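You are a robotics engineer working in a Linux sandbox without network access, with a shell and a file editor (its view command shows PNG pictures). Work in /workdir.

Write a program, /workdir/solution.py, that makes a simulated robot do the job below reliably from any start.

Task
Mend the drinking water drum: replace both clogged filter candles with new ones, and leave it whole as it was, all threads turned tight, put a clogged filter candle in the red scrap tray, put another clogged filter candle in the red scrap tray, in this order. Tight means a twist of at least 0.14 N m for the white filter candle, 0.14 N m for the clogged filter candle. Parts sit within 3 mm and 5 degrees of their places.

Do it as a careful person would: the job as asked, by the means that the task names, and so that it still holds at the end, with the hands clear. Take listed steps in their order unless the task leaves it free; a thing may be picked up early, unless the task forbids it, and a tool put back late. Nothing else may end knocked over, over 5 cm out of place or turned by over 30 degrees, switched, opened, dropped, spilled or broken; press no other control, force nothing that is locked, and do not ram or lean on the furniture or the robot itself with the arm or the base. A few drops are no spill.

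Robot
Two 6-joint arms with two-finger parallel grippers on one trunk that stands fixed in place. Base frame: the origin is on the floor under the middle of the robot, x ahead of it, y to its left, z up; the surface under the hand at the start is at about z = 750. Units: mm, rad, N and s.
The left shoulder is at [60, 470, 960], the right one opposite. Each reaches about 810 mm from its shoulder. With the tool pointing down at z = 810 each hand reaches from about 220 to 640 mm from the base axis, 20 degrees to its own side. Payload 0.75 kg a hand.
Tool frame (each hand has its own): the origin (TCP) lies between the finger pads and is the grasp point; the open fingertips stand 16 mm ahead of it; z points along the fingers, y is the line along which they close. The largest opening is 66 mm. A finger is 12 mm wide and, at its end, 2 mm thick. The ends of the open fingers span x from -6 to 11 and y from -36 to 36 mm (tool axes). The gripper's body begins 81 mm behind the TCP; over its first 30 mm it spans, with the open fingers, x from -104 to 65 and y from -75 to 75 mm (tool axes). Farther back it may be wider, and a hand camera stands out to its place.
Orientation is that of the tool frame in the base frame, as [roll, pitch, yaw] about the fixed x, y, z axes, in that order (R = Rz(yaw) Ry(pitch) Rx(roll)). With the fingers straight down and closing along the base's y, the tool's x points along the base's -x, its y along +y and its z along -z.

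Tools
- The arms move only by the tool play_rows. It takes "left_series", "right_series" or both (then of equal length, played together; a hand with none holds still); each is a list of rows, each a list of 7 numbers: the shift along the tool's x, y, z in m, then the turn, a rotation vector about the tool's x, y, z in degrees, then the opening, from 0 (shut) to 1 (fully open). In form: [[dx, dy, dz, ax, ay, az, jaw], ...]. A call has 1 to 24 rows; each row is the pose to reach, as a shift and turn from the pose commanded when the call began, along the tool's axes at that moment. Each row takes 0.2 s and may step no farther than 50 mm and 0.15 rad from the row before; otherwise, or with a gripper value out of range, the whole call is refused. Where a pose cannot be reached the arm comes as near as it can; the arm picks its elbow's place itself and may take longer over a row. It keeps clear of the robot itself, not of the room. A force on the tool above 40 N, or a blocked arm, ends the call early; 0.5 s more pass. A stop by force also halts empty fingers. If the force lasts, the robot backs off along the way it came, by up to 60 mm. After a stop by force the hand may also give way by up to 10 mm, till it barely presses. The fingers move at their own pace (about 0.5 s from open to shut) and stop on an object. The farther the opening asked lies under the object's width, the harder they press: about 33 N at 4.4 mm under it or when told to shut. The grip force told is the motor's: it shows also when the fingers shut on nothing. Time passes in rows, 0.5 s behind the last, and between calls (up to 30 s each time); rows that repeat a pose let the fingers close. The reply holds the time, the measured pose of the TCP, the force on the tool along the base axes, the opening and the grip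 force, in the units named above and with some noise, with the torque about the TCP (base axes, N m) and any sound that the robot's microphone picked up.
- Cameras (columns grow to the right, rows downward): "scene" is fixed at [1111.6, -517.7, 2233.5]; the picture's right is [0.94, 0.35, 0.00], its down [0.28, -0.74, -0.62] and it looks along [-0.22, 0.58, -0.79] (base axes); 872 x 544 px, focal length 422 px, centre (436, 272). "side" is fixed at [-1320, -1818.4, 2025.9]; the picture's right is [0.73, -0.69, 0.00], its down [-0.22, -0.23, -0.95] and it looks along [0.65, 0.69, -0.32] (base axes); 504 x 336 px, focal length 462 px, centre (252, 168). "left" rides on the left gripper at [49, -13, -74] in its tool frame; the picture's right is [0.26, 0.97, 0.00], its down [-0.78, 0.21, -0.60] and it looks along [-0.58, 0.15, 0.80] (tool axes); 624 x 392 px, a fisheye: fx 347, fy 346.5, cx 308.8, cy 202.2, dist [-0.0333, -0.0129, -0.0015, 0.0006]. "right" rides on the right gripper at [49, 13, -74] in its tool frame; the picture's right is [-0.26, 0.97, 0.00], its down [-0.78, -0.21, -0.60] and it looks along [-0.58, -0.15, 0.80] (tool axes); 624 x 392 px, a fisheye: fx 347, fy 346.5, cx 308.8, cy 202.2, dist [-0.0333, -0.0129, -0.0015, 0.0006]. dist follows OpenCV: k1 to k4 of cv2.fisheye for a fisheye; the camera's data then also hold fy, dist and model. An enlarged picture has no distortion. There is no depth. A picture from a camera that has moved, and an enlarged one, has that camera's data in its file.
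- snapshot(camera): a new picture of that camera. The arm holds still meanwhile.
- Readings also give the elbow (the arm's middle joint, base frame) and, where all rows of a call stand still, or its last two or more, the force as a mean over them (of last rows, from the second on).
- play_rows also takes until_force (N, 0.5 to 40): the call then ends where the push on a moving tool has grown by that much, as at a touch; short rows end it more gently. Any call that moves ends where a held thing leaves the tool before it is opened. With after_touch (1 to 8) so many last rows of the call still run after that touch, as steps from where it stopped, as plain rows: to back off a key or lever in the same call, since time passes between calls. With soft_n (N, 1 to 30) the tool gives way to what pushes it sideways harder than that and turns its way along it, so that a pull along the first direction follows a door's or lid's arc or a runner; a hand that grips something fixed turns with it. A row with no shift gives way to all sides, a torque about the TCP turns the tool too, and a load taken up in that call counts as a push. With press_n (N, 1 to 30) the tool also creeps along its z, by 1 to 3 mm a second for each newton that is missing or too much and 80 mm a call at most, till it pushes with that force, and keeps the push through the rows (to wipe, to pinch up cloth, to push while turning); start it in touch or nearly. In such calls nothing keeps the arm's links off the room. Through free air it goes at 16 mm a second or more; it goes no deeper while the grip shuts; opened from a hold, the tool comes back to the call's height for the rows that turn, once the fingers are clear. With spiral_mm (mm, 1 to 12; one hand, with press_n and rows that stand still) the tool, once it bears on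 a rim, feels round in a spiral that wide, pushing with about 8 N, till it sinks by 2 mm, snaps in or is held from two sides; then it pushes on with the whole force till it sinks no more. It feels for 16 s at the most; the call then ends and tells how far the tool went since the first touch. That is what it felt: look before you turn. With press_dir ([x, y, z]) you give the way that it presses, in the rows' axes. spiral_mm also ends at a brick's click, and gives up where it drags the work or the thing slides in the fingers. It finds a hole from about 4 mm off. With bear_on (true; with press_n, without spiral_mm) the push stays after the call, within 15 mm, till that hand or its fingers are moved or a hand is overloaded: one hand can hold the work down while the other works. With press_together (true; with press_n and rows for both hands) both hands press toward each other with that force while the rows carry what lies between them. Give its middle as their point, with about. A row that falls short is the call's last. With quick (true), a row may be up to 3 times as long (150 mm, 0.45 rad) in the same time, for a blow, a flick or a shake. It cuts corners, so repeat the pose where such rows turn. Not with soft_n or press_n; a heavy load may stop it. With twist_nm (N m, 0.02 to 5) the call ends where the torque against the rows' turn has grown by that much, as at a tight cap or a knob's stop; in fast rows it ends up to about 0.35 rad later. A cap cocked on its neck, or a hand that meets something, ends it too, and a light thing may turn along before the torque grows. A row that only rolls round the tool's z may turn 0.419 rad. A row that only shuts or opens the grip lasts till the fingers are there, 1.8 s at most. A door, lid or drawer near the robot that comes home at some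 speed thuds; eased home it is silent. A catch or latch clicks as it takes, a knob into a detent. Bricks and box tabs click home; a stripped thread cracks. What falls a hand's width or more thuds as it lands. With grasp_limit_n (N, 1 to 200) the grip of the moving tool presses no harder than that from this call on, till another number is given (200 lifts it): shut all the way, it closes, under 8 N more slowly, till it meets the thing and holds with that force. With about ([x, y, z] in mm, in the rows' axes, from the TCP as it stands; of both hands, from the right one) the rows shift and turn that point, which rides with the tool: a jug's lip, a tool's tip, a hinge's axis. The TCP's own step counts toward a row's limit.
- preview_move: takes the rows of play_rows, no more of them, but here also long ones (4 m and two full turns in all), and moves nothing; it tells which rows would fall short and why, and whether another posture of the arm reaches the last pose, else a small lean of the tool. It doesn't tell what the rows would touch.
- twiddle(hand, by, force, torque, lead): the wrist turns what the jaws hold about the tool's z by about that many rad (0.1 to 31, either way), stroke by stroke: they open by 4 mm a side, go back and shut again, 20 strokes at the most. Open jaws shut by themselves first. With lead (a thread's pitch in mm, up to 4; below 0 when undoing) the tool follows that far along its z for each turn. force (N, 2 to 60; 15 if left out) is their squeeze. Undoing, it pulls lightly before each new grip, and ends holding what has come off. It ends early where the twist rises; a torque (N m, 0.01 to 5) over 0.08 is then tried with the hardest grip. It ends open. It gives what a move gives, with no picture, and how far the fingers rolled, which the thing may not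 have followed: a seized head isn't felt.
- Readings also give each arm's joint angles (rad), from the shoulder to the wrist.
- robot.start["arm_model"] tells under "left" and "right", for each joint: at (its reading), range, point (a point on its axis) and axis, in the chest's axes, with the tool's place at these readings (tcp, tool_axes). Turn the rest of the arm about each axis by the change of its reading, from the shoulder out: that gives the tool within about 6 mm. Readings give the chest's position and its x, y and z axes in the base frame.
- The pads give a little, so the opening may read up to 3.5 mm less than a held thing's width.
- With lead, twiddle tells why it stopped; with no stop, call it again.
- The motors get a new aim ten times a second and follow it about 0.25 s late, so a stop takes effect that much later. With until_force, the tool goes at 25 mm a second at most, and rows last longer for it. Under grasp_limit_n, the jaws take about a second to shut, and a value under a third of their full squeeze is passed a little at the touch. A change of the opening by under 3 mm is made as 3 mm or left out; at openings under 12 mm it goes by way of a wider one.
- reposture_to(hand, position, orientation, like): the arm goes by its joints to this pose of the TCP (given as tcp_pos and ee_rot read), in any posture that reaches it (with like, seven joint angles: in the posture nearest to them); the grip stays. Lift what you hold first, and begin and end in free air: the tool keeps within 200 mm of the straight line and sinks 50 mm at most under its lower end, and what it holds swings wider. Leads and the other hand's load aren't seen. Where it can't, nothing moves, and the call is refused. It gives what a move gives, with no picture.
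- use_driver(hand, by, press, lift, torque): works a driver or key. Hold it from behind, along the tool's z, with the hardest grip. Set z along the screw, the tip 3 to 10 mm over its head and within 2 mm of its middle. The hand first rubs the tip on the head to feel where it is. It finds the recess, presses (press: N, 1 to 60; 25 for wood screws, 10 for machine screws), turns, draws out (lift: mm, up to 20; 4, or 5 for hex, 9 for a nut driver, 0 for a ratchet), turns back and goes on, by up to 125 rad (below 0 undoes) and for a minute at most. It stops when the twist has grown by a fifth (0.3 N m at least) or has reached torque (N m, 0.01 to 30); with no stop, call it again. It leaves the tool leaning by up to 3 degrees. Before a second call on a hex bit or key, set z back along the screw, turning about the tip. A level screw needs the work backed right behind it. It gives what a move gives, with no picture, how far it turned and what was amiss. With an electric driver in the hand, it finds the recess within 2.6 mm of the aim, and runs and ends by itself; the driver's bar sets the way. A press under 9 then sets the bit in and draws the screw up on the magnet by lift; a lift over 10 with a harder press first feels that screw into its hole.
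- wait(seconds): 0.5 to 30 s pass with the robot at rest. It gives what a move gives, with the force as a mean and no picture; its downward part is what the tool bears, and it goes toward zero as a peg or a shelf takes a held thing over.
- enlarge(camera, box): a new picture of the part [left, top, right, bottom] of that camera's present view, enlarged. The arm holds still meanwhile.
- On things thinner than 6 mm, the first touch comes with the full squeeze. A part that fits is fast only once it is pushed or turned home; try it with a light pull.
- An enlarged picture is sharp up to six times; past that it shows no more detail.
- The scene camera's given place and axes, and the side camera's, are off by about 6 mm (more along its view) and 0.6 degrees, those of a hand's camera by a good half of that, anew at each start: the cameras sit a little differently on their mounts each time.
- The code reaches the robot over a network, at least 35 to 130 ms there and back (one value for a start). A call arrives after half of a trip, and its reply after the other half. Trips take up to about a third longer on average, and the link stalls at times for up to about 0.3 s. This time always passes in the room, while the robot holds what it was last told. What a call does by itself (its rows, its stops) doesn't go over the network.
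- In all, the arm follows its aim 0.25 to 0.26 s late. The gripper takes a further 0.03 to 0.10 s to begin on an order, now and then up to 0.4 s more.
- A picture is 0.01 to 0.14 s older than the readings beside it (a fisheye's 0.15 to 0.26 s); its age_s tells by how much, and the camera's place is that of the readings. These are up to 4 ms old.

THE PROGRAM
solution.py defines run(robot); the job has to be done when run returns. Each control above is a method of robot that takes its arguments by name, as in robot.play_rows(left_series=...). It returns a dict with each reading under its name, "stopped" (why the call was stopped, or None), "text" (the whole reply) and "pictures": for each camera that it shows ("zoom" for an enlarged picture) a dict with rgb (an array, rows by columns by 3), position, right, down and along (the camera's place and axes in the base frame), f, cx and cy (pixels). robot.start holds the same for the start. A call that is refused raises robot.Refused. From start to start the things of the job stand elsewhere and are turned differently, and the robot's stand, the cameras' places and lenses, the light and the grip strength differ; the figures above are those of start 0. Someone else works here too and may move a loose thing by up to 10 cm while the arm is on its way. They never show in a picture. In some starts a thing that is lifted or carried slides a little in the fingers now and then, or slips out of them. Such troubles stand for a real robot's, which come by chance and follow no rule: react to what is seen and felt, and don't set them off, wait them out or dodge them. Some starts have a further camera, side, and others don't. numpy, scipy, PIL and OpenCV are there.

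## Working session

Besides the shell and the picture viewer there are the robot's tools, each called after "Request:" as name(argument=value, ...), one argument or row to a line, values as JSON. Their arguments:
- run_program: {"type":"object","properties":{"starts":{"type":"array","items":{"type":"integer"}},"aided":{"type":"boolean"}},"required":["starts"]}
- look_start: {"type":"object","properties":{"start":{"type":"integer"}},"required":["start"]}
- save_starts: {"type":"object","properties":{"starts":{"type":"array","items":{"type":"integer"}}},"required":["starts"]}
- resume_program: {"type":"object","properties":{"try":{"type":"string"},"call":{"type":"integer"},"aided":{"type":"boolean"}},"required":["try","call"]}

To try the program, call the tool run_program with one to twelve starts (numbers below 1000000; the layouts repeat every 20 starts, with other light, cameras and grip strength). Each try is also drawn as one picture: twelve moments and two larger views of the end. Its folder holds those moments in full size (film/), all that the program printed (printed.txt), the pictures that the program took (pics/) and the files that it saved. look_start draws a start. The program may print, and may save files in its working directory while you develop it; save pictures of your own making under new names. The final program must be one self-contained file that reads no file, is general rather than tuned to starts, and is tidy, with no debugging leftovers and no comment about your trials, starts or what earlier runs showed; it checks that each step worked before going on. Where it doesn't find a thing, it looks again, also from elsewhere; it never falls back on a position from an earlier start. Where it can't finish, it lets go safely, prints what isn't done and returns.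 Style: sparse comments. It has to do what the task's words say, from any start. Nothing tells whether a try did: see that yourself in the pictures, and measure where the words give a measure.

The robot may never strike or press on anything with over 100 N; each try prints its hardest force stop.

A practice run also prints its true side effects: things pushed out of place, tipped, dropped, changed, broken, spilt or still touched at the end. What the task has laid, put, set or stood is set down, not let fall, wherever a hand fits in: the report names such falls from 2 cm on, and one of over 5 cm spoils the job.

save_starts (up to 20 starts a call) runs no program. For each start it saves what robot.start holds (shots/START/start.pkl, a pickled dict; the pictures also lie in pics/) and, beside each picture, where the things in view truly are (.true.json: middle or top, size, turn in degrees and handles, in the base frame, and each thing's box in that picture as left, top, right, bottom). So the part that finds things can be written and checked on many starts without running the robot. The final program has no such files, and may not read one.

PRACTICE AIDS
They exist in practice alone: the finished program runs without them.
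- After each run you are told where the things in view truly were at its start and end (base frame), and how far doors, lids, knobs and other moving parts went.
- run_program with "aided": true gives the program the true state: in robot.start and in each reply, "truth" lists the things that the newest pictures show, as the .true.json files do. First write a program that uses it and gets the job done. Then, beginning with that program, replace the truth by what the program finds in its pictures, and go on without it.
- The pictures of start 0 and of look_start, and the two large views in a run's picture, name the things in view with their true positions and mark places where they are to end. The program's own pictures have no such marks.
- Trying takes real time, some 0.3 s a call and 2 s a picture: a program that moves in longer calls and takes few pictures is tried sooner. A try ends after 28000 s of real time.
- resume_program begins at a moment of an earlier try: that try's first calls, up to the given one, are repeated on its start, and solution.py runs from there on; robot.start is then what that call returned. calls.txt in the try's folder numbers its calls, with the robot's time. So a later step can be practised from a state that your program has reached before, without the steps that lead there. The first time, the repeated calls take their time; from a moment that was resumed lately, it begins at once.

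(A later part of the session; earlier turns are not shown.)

```bash
cd /workdir && cat src/arm.py src/room.py
```

```text
class Arm:
    """One arm, moved by its true joint angles: the readings, their offsets and the gears' slack."""

    SLACK = rad([0.1, 0, 0, 0.26, 0, 0.7])
    # Likely errors of the joints' zeros, of the camera's place and turn on the hand, and of the arm's stand.
    ERROR = np.r_[rad([1.5, 0.8, 1.2, 3.2, 2, 2.4]), np.full(3, 2.5), np.full(3, rad(0.3)), 3, 3, 1]
    # How far each joint comes to rest from its command, after rising and after falling.
    LAG = rad([[-0.25, 0.2, -0.3, -0.15, -0.15, -0.4], [0.25, 2.0, 0.8, 0.15, 0.3, 0.4]])
    STIFFNESS = 210.0
    PACE = np.array([0.06, 0.06, 0.06, 0.1, 0.1, 0.1])
    FINGER = np.array([(7, -1, 17), (-7, -1, 17), (7, 4, 17), (-7, 4, 17), (14, 34, -25), (18, 45, -50),
                       (-16, -1, -60), (16, 2, -60), (20, 60, -70), (-16, -1, -81)])

    def __init__(self, room, side):
        self.room, self.robot, self.side = room, room.robot, side
        start = self.robot.start
        self.chain = Chain(start, side)
        self.error, self.slack, self.lag = np.zeros(15), np.zeros(6), self.LAG.copy()
        self.jaw, self.held, self.hold, self.sunk, self.anchored = 1.0, None, None, False, False
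        self.raw = self.command = np.array(start[side + '_joint angles'])[self.chain.live]
        self.mount = inv(self.chain.fk(self.raw)) @ camera_pose(start['pictures'][side])
        self.read(start)

    def note(self, raw):
        self.slack, self.raw = np.clip(self.slack + self.raw - raw, -self.SLACK, self.SLACK), raw

    def read(self, reply):
        self.note(np.array(reply[self.side + '_joint angles'])[self.chain.live])
        self.width = reply[self.side + '_gripper_width']
        self.twist = np.dot(reply[self.side + '_ft_torque'], self.chain.fk(self.raw)[:3, 2])

    def camera(self, joints, error):
        return shifted(self.chain.fk(joints + error[:6]) @ nudged(self.mount, error[6:12]), (error - self.error)[12:])

    def correct(self, error):
        self.chain.shoulder = self.chain.shoulder + (error - self.error)[12:]
        self.error = error

    def view(self, picture, T):
        """A picture as taken with the tool at a pose."""
        fingers = [apply(T, (self.FINGER + self.width / 2 * Y) * (1, s, 1)) for s in (1, -1)]
        others = self.room.placed()
        if self.held:
            self.held.T = T @ self.hold
        return View(picture, T @ nudged(self.mount, self.error[6:12]), fingers, others)

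    def look(self):
        picture = self.robot.snapshot(camera=self.side)['pictures'][self.side]
        told = self.chain.ik(shifted(camera_pose(picture) @ inv(self.mount), self.error[12:]))
        if told is not None and abs(told - self.raw).max() < 0.02:
            self.note(told)
        view = self.view(picture, self.T)
        view.arm, view.joints = self, self.raw + self.slack
        return view

    def hidden(self, thing, T):
        """The share of a thing's outline that would be out of sight with the tool at a pose."""
        view = self.view(self.robot.start['pictures'][self.side], T)
        return 1 - len(view.outline(thing, thing.T)[0]) / (len(view.outline(thing, thing.T, whole=True)[0]) + 1)

    def aim(self, point, distance, axes):
        """The tool's pose for a look at a point along the z of some axes, clear of the fingers."""
        camera = backed(pose(point, axes), distance) @ pose(R=rot(np.pi / 2 * Z) @ rot(rad(-14) * X))
        return camera @ inv(self.mount)

    @property
    def offset(self):
        return self.error[:6]

    @property
    def q(self):
        return self.raw + self.offset + self.slack

    @property
    def T(self):
        return self.chain.fk(self.q)

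    def azimuth(self, p):
        return bearing(p - self.chain.shoulder)

    def solve(self, T, margin=0.0):
        """The posture for a pose, or None."""
        q = self.chain.ik(T)
        low, high = self.chain.limits + self.offset
        return q if q is not None and (q > low + margin).all() and (q < high - margin).all() else None

    def line(self, goal, step, q=None):
        """Postures along the straight way to a pose, or None."""
        path = [self.q if q is None else q]
        start = self.chain.fk(path[0])
        d = gap(start, goal)
        n = int(max(1, np.ceil(norm(d[:3]) / step), np.ceil(norm(d[3:]) / 0.12)))
        for k in range(1, n + 1):
            path.append(self.solve(nudged(start, d * k / n)))
            if path[-1] is None or abs(path[-1] - path[-2]).max() > 1.2:
                return None
        return path[1:]

    def play(self, commands, touch=False, **options):
        """Plays joint commands as rows; tells whether they ran to their end."""
        fine = [self.command]
        for q in np.clip(commands, *(self.chain.limits + [[0.01], [-0.01]])):
            last = fine[-1]
            d, change = gap(self.chain.fk(last), self.chain.fk(q)), abs(q - last)
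            turn = change[5] / 0.41 if change[:5].max() < 1e-9 else max(change[5], norm(d[3:])) / 0.14
            n = int(np.ceil(max(1, norm(d[:3]) / 45, turn)))
            fine += [last + (q - last) * k / n for k in range(1, n + 1)]
        for i in range(1, len(fine), 24):
            base, rows, turn = inv(self.chain.fk(self.command)), [], np.zeros(3)
            for q in fine[i:i + 24]:
                D = base @ self.chain.fk(q)
                v = rotvec(D)
                turn = min((v + k * 2 * np.pi * unit(v) for k in (0, -1, 1)), key=lambda w: norm(w - turn))
                rows.append([*map(float, D[:3, 3] / 1000), *map(float, np.degrees(turn)), self.jaw])
            try:
                reply = self.robot.play_rows(**{self.side + '_series': rows}, **options)
            except self.robot.Refused as refusal:
                raise Trouble(f'a move of the {self.side} arm was refused') from refusal
            if not self.ended(reply, q, touch):
                return False
        return True

    def ended(self, reply, command, touch=False):
        """Takes in the reply to a move; a stop that was not looked for is trouble."""
        for arm in self.room.arms:
            arm.read(reply)
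        self.command, stopped = command, reply['stopped'] or 'out of reach' in reply['text']
        if stopped:
            self.command, self.anchored = self.raw, False
        self.room.check_loads()
        if stopped and not touch:
            raise Trouble(f'the {self.side} arm was stopped')
        return not stopped

    def follow(self, path, touch=False):
        """Follows postures, each joint led by its slack and by what its friction holds it back."""
        first, last, way = self.raw, self.q, np.zeros(6)
        commands = [self.command]
        for q in path:
            moves = abs(q - last) > 0.0011
            way, last = np.where(moves, np.sign(q - last), way), np.where(moves, q, last)
            commands.append(np.where(way != 0, self.led(last, way), commands[-1]))
        self.play(commands[1:] + commands[-1:], touch)
        if not touch:
            self.learn(first, way)

    def led(self, q, way):
        return q - self.offset + way * self.SLACK - np.where(way > 0, *self.lag)

    def learn(self, first, way):
        lag = self.raw - self.command
        for j in np.flatnonzero(way):
            side = int(way[j] < 0)
            stirred = (self.raw[j] - first[j]) * way[j] > 0.001
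            self.lag[side, j] = np.clip(lag[j] if stirred else lag[j] - way[j] * 0.001, -0.04, 0.07)
            self.lag[1 - side, j] = (min if side else max)(self.lag[1 - side, j], self.lag[side, j])

    def move(self, goal, step=25.0, within=None, touch=False, point=(0, 0, 0)):
        """Goes straight to a pose, and corrects till a point of the tool is within so many mm."""
        for _ in range(6 if within else 1):
            if within and norm(apply(self.T, point) - apply(goal, point)) < within:
                if norm(gap(self.T, goal)[3:]) < 0.015 + within * 0.005:
                    break
            path = self.line(goal, step)
            if path is None:
                raise Trouble(f'the {self.side} hand cannot reach its goal')
            self.follow(path, touch)

    def anchor(self):
        """Rows count from the last command, which a stop leaves unknown: gives a new one in full."""
        command = self.raw - self.lag.mean(0)
        T, like = self.chain.fk(command), np.zeros(7)
        like[self.chain.live] = command
        with contextlib.suppress(self.robot.Refused):
            reply = self.robot.reposture_to(
                hand=self.side, position=(T[:3, 3] - self.error[12:]).tolist(), like=like.tolist(),
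                orientation=Rotation.from_matrix(T[:3, :3]).as_euler('xyz').tolist())
            self.anchored = True
            self.ended(reply, command)

    def sweep(self, q):
        """Goes to a posture by its joints, starting and ending gently."""
        if not self.anchored:
            self.anchor()
        n = int(np.max(abs(q - self.q) / self.PACE)) + 3
        self.follow(self.q + np.outer(np.sin(np.linspace(0, np.pi / 2, n + 1)[1:]) ** 2, q - self.q))

    def grip(self, jaw):
        self.jaw = jaw
        self.play([self.command] * 2, touch=True)

    def roll(self, angle, step=0.41, **options):
        """Rolls the wrist to a reading."""
        angles = np.linspace(self.command[5], angle, int(abs(angle - self.command[5]) / step) + 2)[1:]
        return self.play([np.r_[self.command[:5], a] for a in angles], **options)

    def press(self, force):
        """Leans down on what the hand holds; with no force, lets shoulder and elbow rest."""
        elbow, _, tool = self.chain.frames(self.q)
        command = self.command.copy()
        for j, joint in ((1, self.chain.shoulder), (2, elbow[:3, 3])):
            lever = (tool[:3, 3] - joint) @ heading(self.azimuth(tool[:3, 3])) / 1000
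            lead = force * lever / self.STIFFNESS - self.lag[0, j] if force else -self.lag[:, j].mean()
            command[j] = self.raw[j] + lead
        self.play([command] * 2, touch=True)

    def balls(self, q, loaded=True):
        """Balls that cover the forearm, the hand and its load: centres and radii."""
        elbow, wrist, tool = self.chain.frames(q)
        half = (self.width if self.held else 66) / 2
        finger = (2, 1, 11, 5), (0, 3, -3, 9), (0, 6, -25, 15), (0, 8, -55, 24)
        hand = [(x, s * (half + y), z, r) for s in (1, -1) for x, y, z, r in finger]
        hand += [(0, y, -100, 27) for y in (-55, -20, 20, 55)]
        hand += [(0, 0, -145, 32), (*self.mount[:3, 3], 13), (-82, 0, -103, 28), (-45, 0, -120, 22)]
        if self.held and loaded:
            hand += list(np.c_[apply(self.hold, self.held.BALLS[:, :3]), self.held.BALLS[:, 3]])
        hand = np.array(hand, float)
        forearm = np.linspace(wrist[:3, 3], elbow[:3, 3], 6)
        return np.vstack([apply(tool, hand[:, :3]), forearm]), np.r_[hand[:, 3], np.full(6, 38)]

    def shape(self, jaw):
        """The hand more closely than the balls give it: points of its fingers, rail, camera, housing and wrist."""
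        finger = wedge((-4, 9, 0, 3, 16), (-27, 28, 0, 19, -52), 7) + 33 * jaw * Y
        return np.vstack([finger, finger * (1, -1, 1), wedge((-19, 19, -76, 76, -75), (-19, 19, -76, 76, -102)),
                          wedge((46, 56, -6, 6, -72), (19, 65, -11, 11, -85)) + self.mount[1, 3] * Y,
                          wedge((-104, -25, -20, 20, -95), (-114, -25, -23, 23, -120)),
                          wedge((-25, 25, -20, 20, -125), (-28, 28, -28, 28, -160))])

    def distance(self, points, q, loaded):
        centres, radii = self.balls(q, loaded)
        return (norm(points[:, None] - centres, axis=2) - radii).min(1)


class Room:
    """What the arms have to keep clear of, and ways that do so."""

    PARKED = np.array([0.3, -0.45, 1.4, 0, 1.5, 0])
    # How a candle sits that has slid from the pads into the hollow of the fingers.
    SUNK = pose((7, 0, -70), rot(-0.63 * Y))

    def __init__(self, robot):
        self.robot = robot
        self.arms = self.left, self.right = Arm(self, 'left'), Arm(self, 'right')
        self.fixtures = [Block(np.eye(4), (-300, -700, 0), (200, 700, 835))]
        self.fixtures += [Block(pose(arm.chain.shoulder), (-100, -70, -200), (70, 70, 40)) for arm in self.arms]
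        self.furniture = [Block(np.eye(4), (200, -900, 0), (1500, 900, 1000))]
        self.things = []
        self.dice, self.failures = np.random.default_rng(0), 0

    def holder(self, thing):
        return next((arm for arm in self.arms if arm.held is thing), None)

    def other(self, arm):
        return self.right if arm is self.left else self.left

    def placed(self):
        """The loose things, the held ones at their present places."""
        for arm in self.arms:
            if arm.held:
                arm.held.T = arm.T @ arm.hold
        return list(self.things)

    def check_loads(self):
        for arm in self.arms:
            if arm.held and arm.width < 17:
                thing, arm.held = arm.held, None
                thing.T, thing.lost, thing.fallen = arm.T @ arm.hold, True, True
                thing.T[2, 3] += BOARD + 25 - thing.middle[2]
                raise Trouble(f'the {thing.name} slipped out of the {arm.side} hand')
        arm = self.right
        if arm.held and arm.width < Candle.GRIP - 5 and not arm.sunk:
            arm.hold, arm.sunk = self.SUNK, True
            raise Trouble(f'the {arm.held.name} has slid deep between the fingers')

    def distances(self, points, skip=()):
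        things = [t for t in self.fixtures + self.furniture + self.things if t not in skip and not self.holder(t)]
        return np.min([t.distance(apply(inv(t.T), points)) for t in things], axis=0)

    def gaps(self, arm, postures, skip=()):
        """How far each of an arm's balls is from anything, in each of these postures."""
        centres, radii = zip(*map(arm.balls, postures))
        points = np.vstack(centres)
        d = np.minimum(points[:, 2] - BOARD, self.distances(points, skip))
        other = self.other(arm)
        if other not in skip:
            apart = other.distance(points, other.q, other.held not in skip)
            if apart.min() < 90:
                # The robot stops where the readings, right or wrong, bring its hands together.
                read = np.vstack([arm.balls(q - arm.offset)[0] for q in postures]) - arm.error[12:]
                apart = np.minimum(apart, other.distance(read + other.error[12:], other.raw, False) - 5)
            d = np.minimum(d, apart)
        return d.reshape(len(postures), -1) - radii

    def rate(self, arm, poses, skip=(), least=-3):
        """The cost of going straight through these poses, and the posture to begin with."""
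        stretch, first = min(arm.chain.stretch(T) for T in poses), arm.solve(poses[0])
        path = [first if stretch >= 6 else None]
        for T in poses[1:]:
            if path[-1] is not None:
                path += arm.line(T, 60, path[-1]) or [None]
        if path[-1] is None:
            return np.inf, None
        bend = min(q[4] for q in path)
        limit = min(abs(q - arm.offset - arm.chain.limits).min() for q in path)
        gaps = self.gaps(arm, path, skip).min(0)
        if bend < 0.2 or limit < 0.05 or gaps.min() < least:
            return np.inf, None
        cost = 2 * np.sum(np.maximum(1 - gaps / 25, 0) ** 2) + 3 * max(1 - stretch / 40, 0) ** 2
        cost += 3 * max(1 - bend / 0.7, 0) ** 2 + max(1 - limit / 0.3, 0) + 2 * max(-3 - gaps.min(), 0)
        return cost + 0.25 * abs(first[3]) + 0.05 * norm(first - arm.q), first

    def whim(self):
        """A random cost, so that a step that has failed is tried another way."""
        return self.dice.random() * min(self.failures, 4)

    def choose(self, arm, options, skip=(), least=-3):
        """The best of some (cost, poses): the first posture and the poses."""
        found, other = [], self.other(arm)
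        if not other.held:
            self.park(other)
        for cost, poses in sorted(((cost + self.whim(), poses) for cost, poses in options), key=lambda o: o[0]):
            if len(found) >= 80 or any(cost >= total for total, _, _ in found):
                break
            extra, q = self.rate(arm, poses, skip, least)
            if q is not None:
                found.append((cost + extra, q, poses))
        if not found:
            raise OutOfReach(f'the {arm.side} hand has no room or reach')
        return min(found, key=lambda f: f[0])[1:]

    def go(self, arm, q):
        """Takes an arm to a posture, by way of raised ones where something is in between."""
        def slack(route):
            """The clearance beyond what is wanted, which is less close to the two ends."""
            legs = zip([start] + route, route)
            path = np.vstack([np.linspace(a, b, int(abs(b - a).max() / 0.06) + 2) for a, b in legs])
            tcp, gaps = np.array([arm.chain.fk(v)[:3, 3] for v in path]), self.gaps(arm, path).min(1)
            wanted = np.minimum(*(gaps[k] - 3 + 0.3 * norm(tcp - tcp[k], axis=1) for k in (0, -1)))
            return np.min(gaps - np.minimum(wanted, 30))

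        def raised(q, by):
            q = np.clip(q - [0, by, 0, 0, 0, 0], *(arm.chain.limits + arm.offset + [[0.1], [-0.1]]))
            wrist = arm.chain.frames(q)[1][:3, 3] - arm.chain.shoulder
            return [q] if wrist @ heading(q[0] * arm.chain.sign[0]) > 80 else []

        def drawn(q, by):
            return (arm.line(backed(arm.chain.fk(q), by * 250), 200, q) or [])[-1:]

        start, routes = arm.q, [[q]]
        for by in (0.12, 0.25, 0.45):
            firsts, lasts = ([[], raised(v, by), drawn(v, by)] for v in (start, q))
            middles = [[], raised((start + q) / 2, by)]
            routes += [a + b + c + [q] for a, b, c in itertools.product(firsts, middles, lasts) if a or b or c]
        route = next((r for r in sorted(routes, key=len) if slack(r) >= 0), None) or max(routes, key=slack)
        if slack(route) < -15:
            raise Trouble(f'the {arm.side} hand has no free way')
        for posture in route:
            if abs(posture - arm.q).max() > 0.008:
                arm.sweep(posture)

    def park(self, arm):
        if abs(arm.q - self.PARKED).max() > 0.15:
            self.go(arm, self.PARKED)
```

```bash
cd /workdir && cat src/survey.py src/main.py src/dev.py
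```

```text
def calibrate(arms, fits):
    """Finds the arms' errors and the places of standing things that agree best with the pictures.

    Returns how badly each fit agrees with them.
    """
    things = list(dict.fromkeys(fit.thing for fit in fits))
    views = list(dict.fromkeys(fit.view for fit in fits))
    standing, weights = loose(100, 0.1, 0.7, 20), []
    for fit in fits:
        lever = np.eye(6)
        lever[:3, 3:] = np.cross(np.eye(3), apply(fit.T, fit.thing.MIDDLE) - fit.view.eye).T
        noise = lever @ loose(1.2, 0.2)
        values, vectors = np.linalg.eigh(fit.information @ np.linalg.inv(np.eye(6) + noise @ noise.T @ fit.information))
        weights.append(np.sqrt(np.maximum(values, 0))[:, None] * vectors.T)
    seen = [inv(fit.view.T) @ fit.T @ pose(fit.thing.MIDDLE) for fit in fits]

    def unpack(x):
        places = {t: nudged(t.resting(), standing @ d) for t, d in zip(things, x[30:].reshape(-1, 6))}
        return dict(zip(arms, x[:30].reshape(2, 15) * Arm.ERROR)), places

    def misfits(x):
        errors, places = unpack(x)
        back = {view: view.T @ inv(view.arm.camera(view.joints, errors[view.arm])) for view in views}
        return np.array([w @ gap(f.view.T @ T, back[f.view] @ places[f.thing] @ pose(f.thing.MIDDLE))
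                         for f, T, w in zip(fits, seen, weights)])

    x = np.r_[np.ravel([arm.error / Arm.ERROR for arm in arms]), np.zeros(6 * len(things))]
    for tolerance in (1e4, 300, 100, 30, 15):
        r = misfits(x)
        J = np.array([(misfits(x + 1e-3 * e) - r).ravel() * 1e3 for e in np.eye(len(x))])
        trust = np.repeat(1 / (1 + np.sum(r ** 2, axis=1) / tolerance), 6)
        x = x - np.linalg.solve(J * trust @ J.T + np.eye(len(x)), J * trust @ r.ravel() + x)
    r = np.sum(misfits(x) ** 2, axis=1)
    errors, places = unpack(x)
    for arm in arms:
        arm.correct(errors[arm])
    for thing in things:
        thing.T = places[thing]
    return r


class Bench(Room):
    """The things of the job, and the ways to find them and keep them in sight."""

    HELD = loose(3, 2.5)

    def __init__(self, robot):
        super().__init__(robot)
        self.new, self.clogged = ([Candle(new), Candle(new)] for new in (True, False))
        self.lid = Lid(pose((self.left.chain.shoulder[0] + 400, 250, BOARD + 150)))
        self.tray = Tray(pose((self.right.chain.shoulder[0] + 400, -250, BOARD)))
        self.drum = Drum(np.eye(4), self.clogged)
        self.things = [self.lid, self.tray, self.drum, *self.new]
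        self.board, self.calibrated = np.eye(4), False

    def track(self, view, thing, spread=None):
        """Brings a thing's pose up to date with a view; tells whether it was seen."""
        arm = self.holder(thing)
        if spread is None:
            spread = self.HELD if arm else thing.SPREAD
        fit = view.track(thing, thing.T if arm else thing.resting(), spread)
        # A fit that only bears out the known place needs less support.
        support, shift = (0.32, 2) if arm else (0.37, 6)
        fit.sure |= fit.support > support + 0.03 * max(norm(apply(fit.T, thing.MIDDLE) - thing.middle) - shift, 0)
        if arm and not fit.sure:
            slides = itertools.product(range(-16, 17, 8), range(-24, 25, 8), rad(range(-48, 49, 8)))
            fit = view.find(thing, [arm.T @ pose((x, 0, z), rot(a * Y)) @ arm.hold for x, z, a in slides], 0) or fit
        if fit.sure:
            thing.T = fit.T
            if arm:
                arm.hold = inv(arm.T) @ fit.T
        return fit.sure

    def see(self, arm, *things, spread=None):
        view = arm.look()
        for thing in things:
            if not self.track(view, thing, spread):
                thing.lost = not self.holder(thing)
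                raise Trouble(f'the {thing.name} was not seen at its place')

    def look_at(self, arm, thing, distance, aside=(0, 0, 0), swing=0.0):
        point, options = thing.middle + aside, []
        for lean, turn, roll in itertools.product((0.15, 0.4, 0.65, 0.9), (0, -0.5, 0.5), (0, -1, 1)):
            T = arm.aim(point, distance, downward(arm.azimuth(point) + swing + turn, lean, roll))
            if arm.solve(T) is not None:
                options.append((lean + 0.3 * abs(turn) + 0.2 * abs(roll) + 4 * arm.hidden(thing, T), [T]))
        self.go(arm, self.choose(arm, options, least=30)[0])
        return arm.look()

    def seek(self, thing, view=None, distance=330):
        """Searches a view for a thing, then looks for it from more and more places, with either empty hand."""
        spots = [((0, 0, 0), 0), ((0, 0, 0), 0.9)] + [(200 * heading(a), 0) for a in rad([90, -90, 0, 180])]
        arms = sorted((arm for arm in self.arms if not arm.held), key=lambda arm: norm(thing.p - arm.chain.shoulder))
        fit = view and view.find(thing, thing.guesses(view))
        for arm, (aside, swing) in itertools.product(arms, spots):
            if fit:
                break
            with contextlib.suppress(OutOfReach):
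                view = self.look_at(arm, thing, distance + 70 * any(aside), aside, swing)
                fit = view.find(thing, thing.guesses(view))
        if not fit:
            raise Trouble(f'the {thing.name} cannot be found')
        thing.T, thing.lost = fit.T, False
        if self.calibrated:
            self.track(fit.view, thing)
        return fit

    def viewpoints(self, arm, point, count=6):
        """Postures that look at a point and differ as much as they can."""
        postures = []
        for _ in range(4000):
            distance, lean, azimuth, roll = self.dice.uniform((230, 0, -np.pi, -np.pi), (330, 0.8, np.pi, np.pi))
            T = arm.aim(point, distance, downward(azimuth, lean, roll))
            q = arm.solve(T, 0.15)
            if q is not None and q[4] > 0.4 and abs(q[3]) < 1.6 and arm.chain.stretch(T) > 15:
                postures += [q] * int(self.gaps(arm, [q]).min() > 60)
            if len(postures) >= 80:
                break
        chosen = postures[:1]
        while len(chosen) < min(count, len(postures)):
            chosen.append(max(postures, key=lambda q: min(norm((q - c) * [2, 2, 2, 1, 1.5, 0.6]) for c in chosen)))
        return sorted(chosen, key=lambda q: q[5])

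    def lay_out(self):
        """Places the board by its candle holder, with the leaflet that stands on it."""
        self.new.sort(key=lambda candle: candle.p[1])
        a, b = (candle.middle for candle in self.new)
        self.board = pose((*(a + b)[:2] / 2, BOARD), rot((bearing(b - a) - np.pi / 2) * Z))
        self.furniture = [Block(self.board, (-35, -80, 0), (35, 80, 16)),
                          Block(self.board @ pose((314, 0, 0), rot(rad(30) * Y)), (0, 74, -200), (200, 494, 305))]
        self.drum.T = pose((*self.lid.p[:2], BOARD), self.board[:3, :3] @ rot(np.pi / 2 * Z))

    def survey(self):
        """Finds the things, and learns the arms' errors from views of them."""
        for thing in self.things:
            thing.lost = True
        fits = [self.seek(self.lid, distance=400), self.seek(self.tray, distance=400)]
        for candle in self.new:
            candle.T = Candle.at(self.tray.middle - 100 * X, 0, 0)
            fits.append(self.seek(candle, fits[-1].view, 400))
        for candle in self.new:
            candle.T = Candle.at((*candle.middle[:2], BOARD + 71), 0, 0)
        self.lay_out()
        views = list(dict.fromkeys(fit.view for fit in fits))
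        for arm, near, far, point in ((self.right, self.tray, self.lid, self.tray.middle - 40 * X),
                                      (self.left, self.lid, self.tray, self.lid.middle)):
            self.park(self.other(arm))
            shots = []
            for q in self.viewpoints(arm, point):
                self.go(arm, q)
                shots.append((arm.look(), near))
            with contextlib.suppress(OutOfReach):
                shots.append((self.look_at(arm, far, 400), far))
            views += [view for view, _ in shots]
            for view, thing in shots:
                fit = view.find(thing, [shifted(thing.resting(), h * Z) for h in (-15, 0, 15)], 80)
                fits += [fit] if fit else []
        for _ in range(2):
            calibrate(self.arms, fits)
            for view in views:
                view.T = view.arm.camera(view.joints, view.arm.error)
            fits = [view.match(t, t.T, loose(3, 0.7)) for view in views for t in (self.lid, self.tray, *self.new)]
            fits = [fit for fit in fits if fit.sure]
        agreeing = [fit for fit, misfit in zip(fits, calibrate(self.arms, fits)) if misfit < 30]
        for arm in self.arms:
            if len({fit.view for fit in agreeing if fit.view.arm is arm}) < 6:
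                raise Trouble(f'the views of the {arm.side} hand do not agree')
        self.lay_out()
        self.calibrated = True


def run(robot):
    job = Job(robot)
    steps = [('find the things', job.survey),
             ('take the lid off', job.open_drum),
             ('find the sockets', job.find_sockets)]
    for k, which in enumerate(('far', 'near')):
        steps += [(f'unscrew the {which} clogged candle', job.take_out, k),
                  ('lay it aside', job.lay_aside, job.clogged[k]),
                  (f'screw a new candle tight into the {which} socket', job.fit, k)]
    steps += [('put the lid back', job.close_drum),
              ('put a clogged candle in the tray', job.scrap, job.clogged[1]),
              ('put the other one in the tray', job.scrap, job.clogged[0]),
              ('take the hands clear', job.clear)]
    for k, (_, *step) in enumerate(steps):
        if not job.attempt(*step):
            job.let_go()
            print('Not done:', '; '.join(name for name, *_ in steps[k:]))
            return
    print('Done.')


import pickle, time, os, sys, traceback, copy
np.set_printoptions(precision=2,suppress=True,linewidth=200)
LOG=[]; OUT=open(os.environ.get('DEVLOG','log.txt'),'w'); DEV=dict(job=None,truth=[],t=0); EVENTS=[]
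def say(*a):
    print(*a,file=OUT,flush=True)
def tag(t):
    j=DEV['job']
    return t.name.split()[0]+str((j.new if t.new else j.clogged).index(t)) if isinstance(t,Candle) else t.name.split()[-1]
def state():
    j=DEV['job']
    if not j: return {}
    return dict(arms={a.side:dict(q=a.q.copy(),raw=a.raw.copy(),slack=a.slack.copy(),command=a.command.copy(),error=a.error.copy(),hold=a.hold,held=a.held and tag(a.held),width=a.width,jaw=a.jaw,lag=a.lag.copy()) for a in j.arms},
        things={tag(t):(t.T.copy(),t.lost) for t in j.things},sockets=[c and (tag(c),c.undone) for c in j.drum.candles])
class Spy:
    def __init__(s,r): s.r=r; s.start=r.start; s.Refused=r.Refused; s.n=0
    def __getattr__(s,name):
        def call(**kw):
            who=[f.name for f in traceback.extract_stack()[-12:-1] if f.name not in('play','follow','sweep','<genexpr>','wrapped','attempt','run','plain_run','<module>','_attempt')]
            try: r=getattr(s.r,name)(**kw)
            except s.Refused as e:
                say('REFUSED',name,e); raise
            s.n+=1; DEV['t']=r.get('t',DEV['t'])
            LOG.append(dict(n=s.n,name=name,kw=kw,r=r,who=who,**state()))
            side=kw.get('hand') or ('left' if 'left_series' in kw else 'right' if 'right_series' in kw else None)
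            if side and side+'_tcp_pos' in r:
                extra=[l for l in r['text'].split('\n') if not l.startswith(('t:','left_','right_','chest','left joints','right joints'))]
                say(f"#{s.n} t{DEV['t']} {'.'.join(who[-2:])} {side[0]}",len(kw.get(side+'_series',[])),r[side+'_tcp_pos'],'q',np.array(r[side+'_joint angles'])[[0,1,3,4,5,6]],'F',r[side+'_force'],'tw',round(float(np.dot(r[side+'_ft_torque'],Rotation.from_euler('xyz',r[side+'_ee_rot']).as_matrix()[:,2])),2),'w',r[side+'_gripper_width'],*extra)
            else:
                DEV['truth']=r.get('truth',[])
                say(f"#{s.n} SNAP",kw.get('camera','')[:1],'.'.join(who[-3:-1]),*[f"{o['name'][:4] if o['name']!='filter drum' else 'DRUM'}{[int(v) for v in o['centre']]}y{int(o['yaw'])}t{o['tilt']}".replace(' ','') for o in DEV['truth'] if 'centre' in o and 'board' not in o['name']])
            return r
        return call
def versus(t,T):
    name,z={Lid:('drum lid',21.2),Drum:('filter drum',79),Tray:('red scrap tray',27)}.get(type(t)) or ('white filter candle' if t.new else 'clogged filter candle',63.5)
    c=apply(T,z*Z); o=[np.array(o['centre']) for o in DEV['truth'] if o['name']==name]
    tilt=np.degrees(np.arccos(min(1,abs(T[2,2]))))
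    return f"{c.round(1)} tilt {tilt:.1f}"+(f" yaw {np.degrees(bearing(T[:3,0])):.1f}" if type(t) in(Drum,Tray) else '')+(f" err {(c-min(o,key=lambda p:norm(p-c))).round(1)}" if o else '')
def wrap(cls,name,after):
    f=getattr(cls,name)
    def wrapped(*a,**k):
        r=f(*a,**k); after(r,*a,**k); return r
    setattr(cls,name,wrapped)
def _tracked(fit,view,t,T,spread):
    EVENTS.append(dict(n=len(LOG),kind='track',tag=tag(t),prior=T,spread=spread,T=fit.T,support=fit.support,cam=view.T))
    say('     track',tag(t),f'{fit.support:.2f}/{len(fit.hits)}',versus(t,fit.T),'moved',(apply(fit.T,t.MIDDLE)-apply(T,t.MIDDLE)).round(1),'' if fit.sure else 'UNSURE')
def _found(fit,view,t,*a):
    EVENTS.append(dict(n=len(LOG),kind='find',tag=tag(t),T=fit and fit.T,support=fit and fit.support,cam=view.T))
    say('     find',tag(t),fit and f'{fit.support:.2f}/{len(fit.hits)} '+versus(t,fit.T))
wrap(View,'track',_tracked); wrap(View,'find',_found)
wrap(Job,'__init__',lambda r,s,robot:DEV.update(job=s))
wrap(Job,'gauge',lambda r,*a:say('     gauge',np.round(r,1)))
wrap(Job,'turn',lambda r,s,c,*a,**k:say('     turn',r,'undone',round(s.drum.candles[c].undone,2)))
wrap(Job,'snug',lambda r,s,c:say('     snug',r,'undone',round(s.drum.candles[c].undone,2)))
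wrap(Job,'lid_lean',lambda r,*a:say('     lean',np.degrees(r[:2]).round(1)))
wrap(Job,'choose',lambda r,s,a,*b,**k:say('     plan',r[0].round(2),r[1][-1][:3,3].round(),r[1][-1][:3,2].round(2)))
wrap(Job,'survey',lambda r,s:[say('   ERR',np.degrees(a.error[:6]),a.error[6:9],np.degrees(a.error[9:12]),a.error[12:]) for a in s.arms]+[say('   AT',tag(t),t.middle.round(1)) for t in s.things])
_cal=calibrate
def calibrate(arms,fits):
    r=_cal(arms,fits); say('     calibrate',len(fits),'median',np.median(r).round(1),'bad',int((r>30).sum())); return r
_att=Job.attempt
def _attempt(s,step,*a):
    def logged(*a):
        say(f"== {step.__name__} {[tag(v) if isinstance(v,Thing) else v for v in a]} try {s.failures} t{DEV['t']}")
        try: step(*a)
        except Trouble as e:
            say('!! TROUBLE',e,[f.name for f in traceback.extract_tb(e.__traceback__)][1:]); DEV['troubles']=DEV.get('troubles',0)+1
            if DEV['troubles']>DEV.get('most',9): raise RuntimeError('too many troubles')
            raise
    return _att(s,logged,*a)
Job.attempt=_attempt
plain_run=run
def run(robot):
    t0=time.time()
    try: plain_run(Spy(robot))
    except Exception:
        say(traceback.format_exc()); print(traceback.format_exc()[-300:])
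    finally:
        say('END t',DEV['t'],'real',round(time.time()-t0),'cpu',round(time.process_time()))
        if 'DEVLOG' not in os.environ: pickle.dump((robot.start,LOG,EVENTS),open('log.pkl','wb'))
```

```bash
cd /workdir && sed -n 1,330p src/job.py
```

```text
class Hands(Bench):
    """Taking, passing and laying down. The left hand takes a candle by its top, the right one by its side."""

    AJAR = 0.87
    TOP = pose(23 * Z)

    @staticmethod
    def grip(depth, slant, spin=0, roll=0):
        return pose(depth * Z, rot(rad(spin) * Z) @ rot(rad(slant) * Y) @ rot(rad(roll) * Z))

    @staticmethod
    def approach(grasp, far=75, near=45):
        return [backed(grasp, far), backed(grasp, near), grasp]

    def close_on(self, arm, thing, q, poses):
        """Closes in on a thing with a look from each of two poses, and shuts the fingers at the third."""
        far, near, grasp = (inv(thing.T) @ T for T in poses[:3])
        if arm.jaw < 1:
            arm.grip(1.0)
        self.go(arm, q)
        self.see(arm, thing)
        if norm(gap(poses[2], thing.T @ grasp) * [1, 1, 1, 120, 120, 120]) > 32:
            raise Trouble(f'the {thing.name} has moved')
        if norm(gap(arm.T, thing.T @ far)[:3]) > 12:
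            arm.move(thing.T @ far)
        for _ in range(3):
            if norm(gap(arm.T, thing.T @ near)[:3]) < 4.5:
                break
            arm.move(thing.T @ near, step=15, within=3)
            self.see(arm, thing)
        arm.move(thing.T @ grasp, step=10, within=1.5)
        arm.grip(0.0)
        if abs(arm.width - thing.GRIP) > 5:
            raise Trouble(f'the {arm.side} hand has no proper grip')

    def hold(self, arm, thing):
        if isinstance(thing, Candle):
            toward = thing.T[:3, :2].T @ (arm.T[:3, 0] + arm.T[:3, 2])
            thing.T = thing.T @ pose(R=rot(bearing(toward) * Z))
        arm.held, arm.hold, arm.sunk = thing, inv(arm.T) @ thing.T, False

    def release(self, arm, jaws=(AJAR,), distance=70):
        """Opens the fingers, by stages if need be, and draws them back."""
        arm.press(0)
        self.placed()
        arm.held = None
        for jaw in jaws:
            arm.grip(max(jaw, arm.jaw))
        ways = (backed(arm.T, d) for d in np.linspace(distance, 42, 3))
        clear = [T for T in ways if arm.chain.stretch(T) > 3 and arm.line(T, 25)]
        if clear:
            arm.move(clear[0], step=10)

    def lower(self, arm, place, within=2.5):
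        arm.move(shifted(place @ inv(arm.hold), 14 * Z), step=15, within=within)
        arm.move(shifted(place @ inv(arm.hold), -4 * Z), step=4, touch=True)

    def pick_up(self, arm, candle):
        """Takes a candle by its side."""
        slants, options = ((0, 72), (0.3, 84), (0.4, 66), (0.8, 60)), []
        for spin, (cost, slant) in itertools.product(range(0, 360, 8), slants):
            grasp = candle.T @ self.grip(72 if candle.new else 68, slant, spin)
            if abs(grasp[2, 1]) < 0.55 and grasp[2, 2] < 0.1:
                options.append((cost + 3 * abs(grasp[2, 1]), self.approach(grasp) + [shifted(grasp, 60 * Z)]))
        self.close_on(arm, candle, *self.choose(arm, options, [candle]))
        self.hold(arm, candle)
        arm.move(shifted(arm.T, 60 * Z), step=10, within=15)

    def tight_grips(self, arm, candle):
        """Grips on a candle that leave the hand the most room: (cost, poses) with the way down and up again."""
        drum, hand = self.drum, arm.shape(self.AJAR)
        inside = norm((candle.middle - drum.p)[:2]) < drum.BORE
        lift = (150 if inside else 60) * Z

        def way(grip):
            grasp = backed(candle.T @ self.grip(*grip), 9 * (grip[1] > 50))
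            near = backed(grasp, 34)
            return [shifted(near, 0.65 * lift), shifted(near, 30 * Z), near, grasp, shifted(grasp, lift)]

        def room(T):
            if inside:
                return drum.distance(apply(inv(drum.T) @ T, hand), wall=400).min()
            return self.distances(apply(T, hand), [candle]).min()

        def cost(grip):
            poses = way(grip)
            slope = 1 + poses[0][2, 2]
            if slope > 0.3 or arm.chain.stretch(poses[-1]) < 8 or arm.solve(poses[0], 0.1) is None:
                return np.inf
            depth, slant, _, roll = grip
            awkward = abs(depth - 62) * (slant > 50) / 25 + abs(np.sin(rad(roll))) * 8 + 4 * slope
            return awkward + 0.6 * max(10 - min(room(T) for T in poses[2:4]), 0)

        # The bounds of depth, slant, spin and roll: by the side either way round, and by the top.
        kinds = [((22, 55, -200, roll - 12), (94, 125, 200, roll + 12)) for roll in (0, 180)]
        kinds += [((23, -33, -200, 0), (23, 33, 200, 0))] * (arm is self.left)
        options = [(cost(grip), way(grip)) for kind in kinds for grip in search(cost, *kind, self.dice)]
        return [(total, poses) for total, poses in options if total < 12]

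    def fish_out(self, arm, candle):
        """Takes a candle from a tight spot; the hand leaves straight up, with it or without."""
        q, (_, above, near, grasp, out) = self.choose(arm, self.tight_grips(arm, candle), self.things + self.furniture)
        spot, shift = apply(inv(candle.T), grasp[:3, 3]), np.zeros(3)
        arm.grip(self.AJAR)
        self.go(arm, q)
        try:
            arm.move(above, step=12, within=4)
            self.see(arm, candle)
            off = apply(candle.T, spot) - grasp[:3, 3]
            if norm(off) > 10:
                raise Trouble(f'the {candle.name} has moved')
            shift = off
            for T in (near, grasp):
                arm.move(shifted(T, shift), step=10, within=3)
            arm.grip(0.0)
            if not candle.GRIP - 5 < arm.width < 2 * candle.COLLAR[0][1] + 2:
                raise Trouble(f'the {arm.side} hand has no proper grip')
            self.hold(arm, candle)
        finally:
            if not arm.held:
                candle.lost = True
                arm.grip(self.AJAR)
            arm.move(shifted(out, shift), step=8, within=15)

    def passable(self, arm):
        """Looks whether a hand holds its candle so that the other one can take it."""
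        self.track(arm.look(), arm.held)
        flipped, _, upright, depth = inv(arm.hold)[2]
        if arm is self.left:
            return upright > 0.75
        return -0.3 < upright < 0.68 and flipped < 0 and 56 < depth < 90 and not arm.sunk

    def hand_over(self, giver, taker):
        candle, best = giver.held, (np.inf, None, None)
        if taker is self.left:
            grips = [(abs(lean) / 3, self.grip(23, lean)) for lean in (0, -5, 5, -10, 10)]
        else:
            grips = [((slant + depth - 128) / 4, self.grip(depth, slant))
                     for slant, depth in itertools.product((60, 68, 84, 100), (68, 76))]
        places = itertools.product((110, 150, 200), (15, 55), (170, 210, 250, 290), (30, 45), (-60, -85))
        for z, x, y, lean, azimuth in places:
            T = Candle.at(apply(self.board, (x, y, z)), rad(azimuth), rad(lean))
            offered, cost = T @ inv(giver.hold), z / 80 + self.whim()
            if cost < best[0]:
                extra, q = self.rate(giver, [offered, backed(offered, 70)], [taker])
                cost += extra
            if cost < best[0]:
                cost += self.rate(taker, self.approach(T @ grips[0][1]), [giver])[0]
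                best = min(best, (cost, q, offered), key=lambda b: b[0])
        if best[1] is None:
            raise OutOfReach('the hands cannot meet')
        self.park(taker)
        self.go(giver, best[1])
        giver.press(0)
        if not self.passable(giver):
            raise Trouble(f'the {candle.name} has slid in the fingers')
        options = [(cost, self.approach(candle.T @ grip)) for cost, grip in grips]
        self.close_on(taker, candle, *self.choose(taker, options, [candle], least=-11))
        self.placed()
        self.hold(taker, candle)
        giver.held = None
        self.release(giver)
        self.park(giver)

    def fetch(self, arm, candle):
        """Gets a loose candle into a hand, wherever it is."""
        for take, picker in itertools.product((self.pick_up, self.fish_out), (self.right, self.left)):
            if not self.holder(candle):
                with contextlib.suppress(OutOfReach):
                    take(picker, candle)
        holder = self.holder(candle)
        if not holder:
            raise OutOfReach(f'neither hand can take the {candle.name}')
        if self.left in (arm, holder) and not self.passable(holder):
            self.lay(holder, self.stopovers(holder))
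            self.pick_up(self.right, candle)
        if arm.held is not candle:
            self.hand_over(self.other(arm), arm)

    def lane(self):
        """Places for a lying candle between tray and drum, with their costs; the first leaves room for a second."""
        taken = any(isinstance(t, Candle) and not t.new and not self.holder(t) for t in self.things)
        places = []
        for x, y, turn in itertools.product(range(-5, 151, 15), range(150, 321, 15), (0, -0.35, -0.7, 0.35)):
            p = apply(self.board, (x, y, 25))
            cost = norm((x - 80, y - 190)) / 50 if taken else norm((x - 70, y - 300)) / 25 + max(245 - y, 0) / 6
            cost += max(80 - self.tray.distance(apply(inv(self.tray.T), [p]))[0], 0) / 8
            places.append((cost + abs(turn), Candle.at(p, self.right.azimuth(p) + turn, np.pi / 2)))
        return places

    def stopovers(self, arm):
        """Places from which the right hand can take a badly held candle anew; the tray is the last resort."""
        candle, arm.held, places = arm.held, None, []
        for x, y, turn in itertools.product(range(-10, 351, 15), range(-85, 351, 15), np.linspace(-1.4, 1.4, 9)):
            p = apply(self.board, (x, y, 25))
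            in_tray = self.tray.contains(p)
            place = Candle.at(p + in_tray * self.tray.FLOOR * Z, self.right.azimuth(p) + turn, np.pi / 2)
            grasp = place @ self.grip(70, 66)
            if self.right.chain.stretch(grasp) > 6 and self.has_room(place, [candle]):
                cost = self.rate(self.right, [grasp], [candle, self.left])[0]
                cost += norm((x - 80, y - 240)) / 150 + max(30 - x, 0) / 20 + abs(turn) + 4.5 * in_tray
                places.append((cost, place))
        arm.held = candle
        return [(cost, place) for cost, place in places if cost < np.inf]

    def has_room(self, place, skip=()):
        return np.min(self.distances(apply(place, Candle.BALLS[:, :3]), skip) - Candle.BALLS[:, 3]) > 8

    def way_down(self, arm, places):
        """Plans how to lay the held candle; where the hand cannot level it, it has to tip as it lands."""
        hold = arm.hold
        hinge = pose(apply(hold, Candle.COLLAR[1][0] * Z) * arm.sunk)
        places = [(cost + 2 * abs(spin), place @ pose(R=rot(spin * Z)))
                  for cost, place in places if self.has_room(place) for spin in (0, -0.25, 0.25)]
        try:
            for angle in (-0.58, -0.8) if arm.sunk else (0, 0.35, -0.35, 0.7, -0.7):
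                pivot = hinge @ pose(R=rot(angle * Y)) @ inv(hinge)
                arm.hold = pivot @ hold
                tools = [(cost, place @ inv(arm.hold)) for cost, place in places]
                with contextlib.suppress(OutOfReach):
                    q, poses = self.choose(arm, [(cost, [shifted(T, 85 * Z), T, backed(T, 70)]) for cost, T in tools])
                    return q, poses[1] @ arm.hold, pivot
        finally:
            arm.hold = hold
        raise OutOfReach(f'the {arm.side} hand has no place for the {arm.held.name}')

    def lay(self, arm, places, tray=None):
        """Lays the held candle at the best of some (cost, pose), on the board or in a tray."""
        candle = arm.held
        self.track(arm.look(), candle)
        q, place, pivot = self.way_down(arm, places)
        self.go(arm, q)
        self.track(arm.look(), candle)
        if tray and arm.hidden(tray, arm.T) < 0.7:
            place = inv(tray.resting()) @ place
            self.see(arm, tray)
            place = tray.resting() @ place
        arm.hold = pivot @ arm.hold
        self.lower(arm, place)
        eased = max(0.78, (arm.width + 5.5) / 66)
        self.release(arm, (0.64, 0.7) * arm.sunk + (eased, eased, self.AJAR if tray else 1.0))
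        candle.T, candle.fallen = place, False
        self.see(arm, candle)


class Job(Hands):
    ROLL, TIGHT = 2.95, 0.39
    TURNED = loose(5, 0.5, 1.5, 6)

    def __init__(self, robot):
        super().__init__(robot)
        self.closed, self.home = None, None

    def carry_lid(self, places):
        """Takes the lid by its knob, brings it over the best of some (cost, pose), and returns that pose."""
        arm, lid, options = self.left, self.lid, []

        def high(T, grip):
            return shifted(T, (BOARD + self.drum.HEIGHT + 32 - T[2, 3]) * Z) @ grip

        if arm.held:
            self.placed()
            grips = [(0, inv(arm.hold))]
        else:
            lid.T, grips = lid.resting(), []
            knob = apply(lid.T, 37 * Z)
            for lean, swing in itertools.product((16, 24, 32, 40), (0, -0.25, 0.25)):
                grasp = backed(pose(knob, downward(arm.azimuth(knob) + swing, rad(lean))), 9)
                grips.append((abs(lean - 24) / 20 + abs(swing), inv(lid.T) @ grasp))
        for (cost, place), (extra, grip) in itertools.product(places, grips):
            taking = [] if arm.held else self.approach(lid.T @ grip, 75, 35)
            options.append((cost + extra, taking + [high(lid.T, grip), high(place, grip), place @ grip]))
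        q, poses = self.choose(arm, options, [lid])
        place = poses[-1] @ (arm.hold if arm.held else inv(poses[2]) @ lid.T)
        if not arm.held:
            self.close_on(arm, lid, q, poses)
            self.hold(arm, lid)
        arm.move(high(lid.T, inv(arm.hold)), step=15, within=6)
        self.see(arm, lid)
        arm.move(high(place, inv(arm.hold)))
        self.see(arm, lid)
        return place

    def open_drum(self):
        arm, lid = self.left, self.lid
        if lid.lost:
            self.seek(lid)
        if arm.held or lid.p[2] > BOARD + 75:
            if self.home is None and not arm.held:
                self.drum.T = pose((*lid.middle[:2], BOARD), self.drum.T[:3, :3])
            places = []
            for x, y in itertools.product(range(30, 391, 20), range(230, 671, 20)):
                place = pose(apply(self.board, (x, y, 0)), lid.resting()[:3, :3])
                column = np.vstack([apply(place, lid.BALLS[:, :3] + z * Z) for z in (0, 40, 150)])
                away = norm(place[:3, 3] - self.drum.p)
                if 248 < away < 300 and self.distances(column, [lid]).min() > 28:
                    places.append((away / 30 + 3 * (y < 450), place))
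            place = self.carry_lid(places)
            self.lower(arm, place)
            self.release(arm)
            lid.T = place
            self.see(arm, lid)

    def find_sockets(self):
        """Sees how the drum is turned; socket 0 becomes the farther one."""
        drum = self.drum
        self.seek(drum, distance=260)
        if drum.T[:3, 0] @ (drum.p - self.left.chain.shoulder) > 0:
            drum.T = drum.T @ pose(R=rot(np.pi * Z))
        self.home = drum.resting()
        self.closed = inv(self.home) @ pose((*self.home[:2, 3], self.lid.LEVELS[1]), self.lid.resting()[:3, :3])

    def find_drum(self):
        """Seeks the drum anew; where someone has moved it, that is its place from now on."""
        if self.left.held:
            self.fetch(self.right, self.left.held)
        before = self.drum.resting()
        self.seek(self.drum, distance=260)
        shift = gap(before, self.drum.resting())[:3]
        if norm(shift) > 30:
            self.home = shifted(self.home, shift)

    def astray(self, goal, shift, turn):
        off = gap(self.drum.resting(), goal)
        return norm(off[:3]) > shift or abs(off[5]) > turn

    def slide(self, goal):
        """Slides the drum over the board by one of its candles, which may ease that one's thread."""
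```

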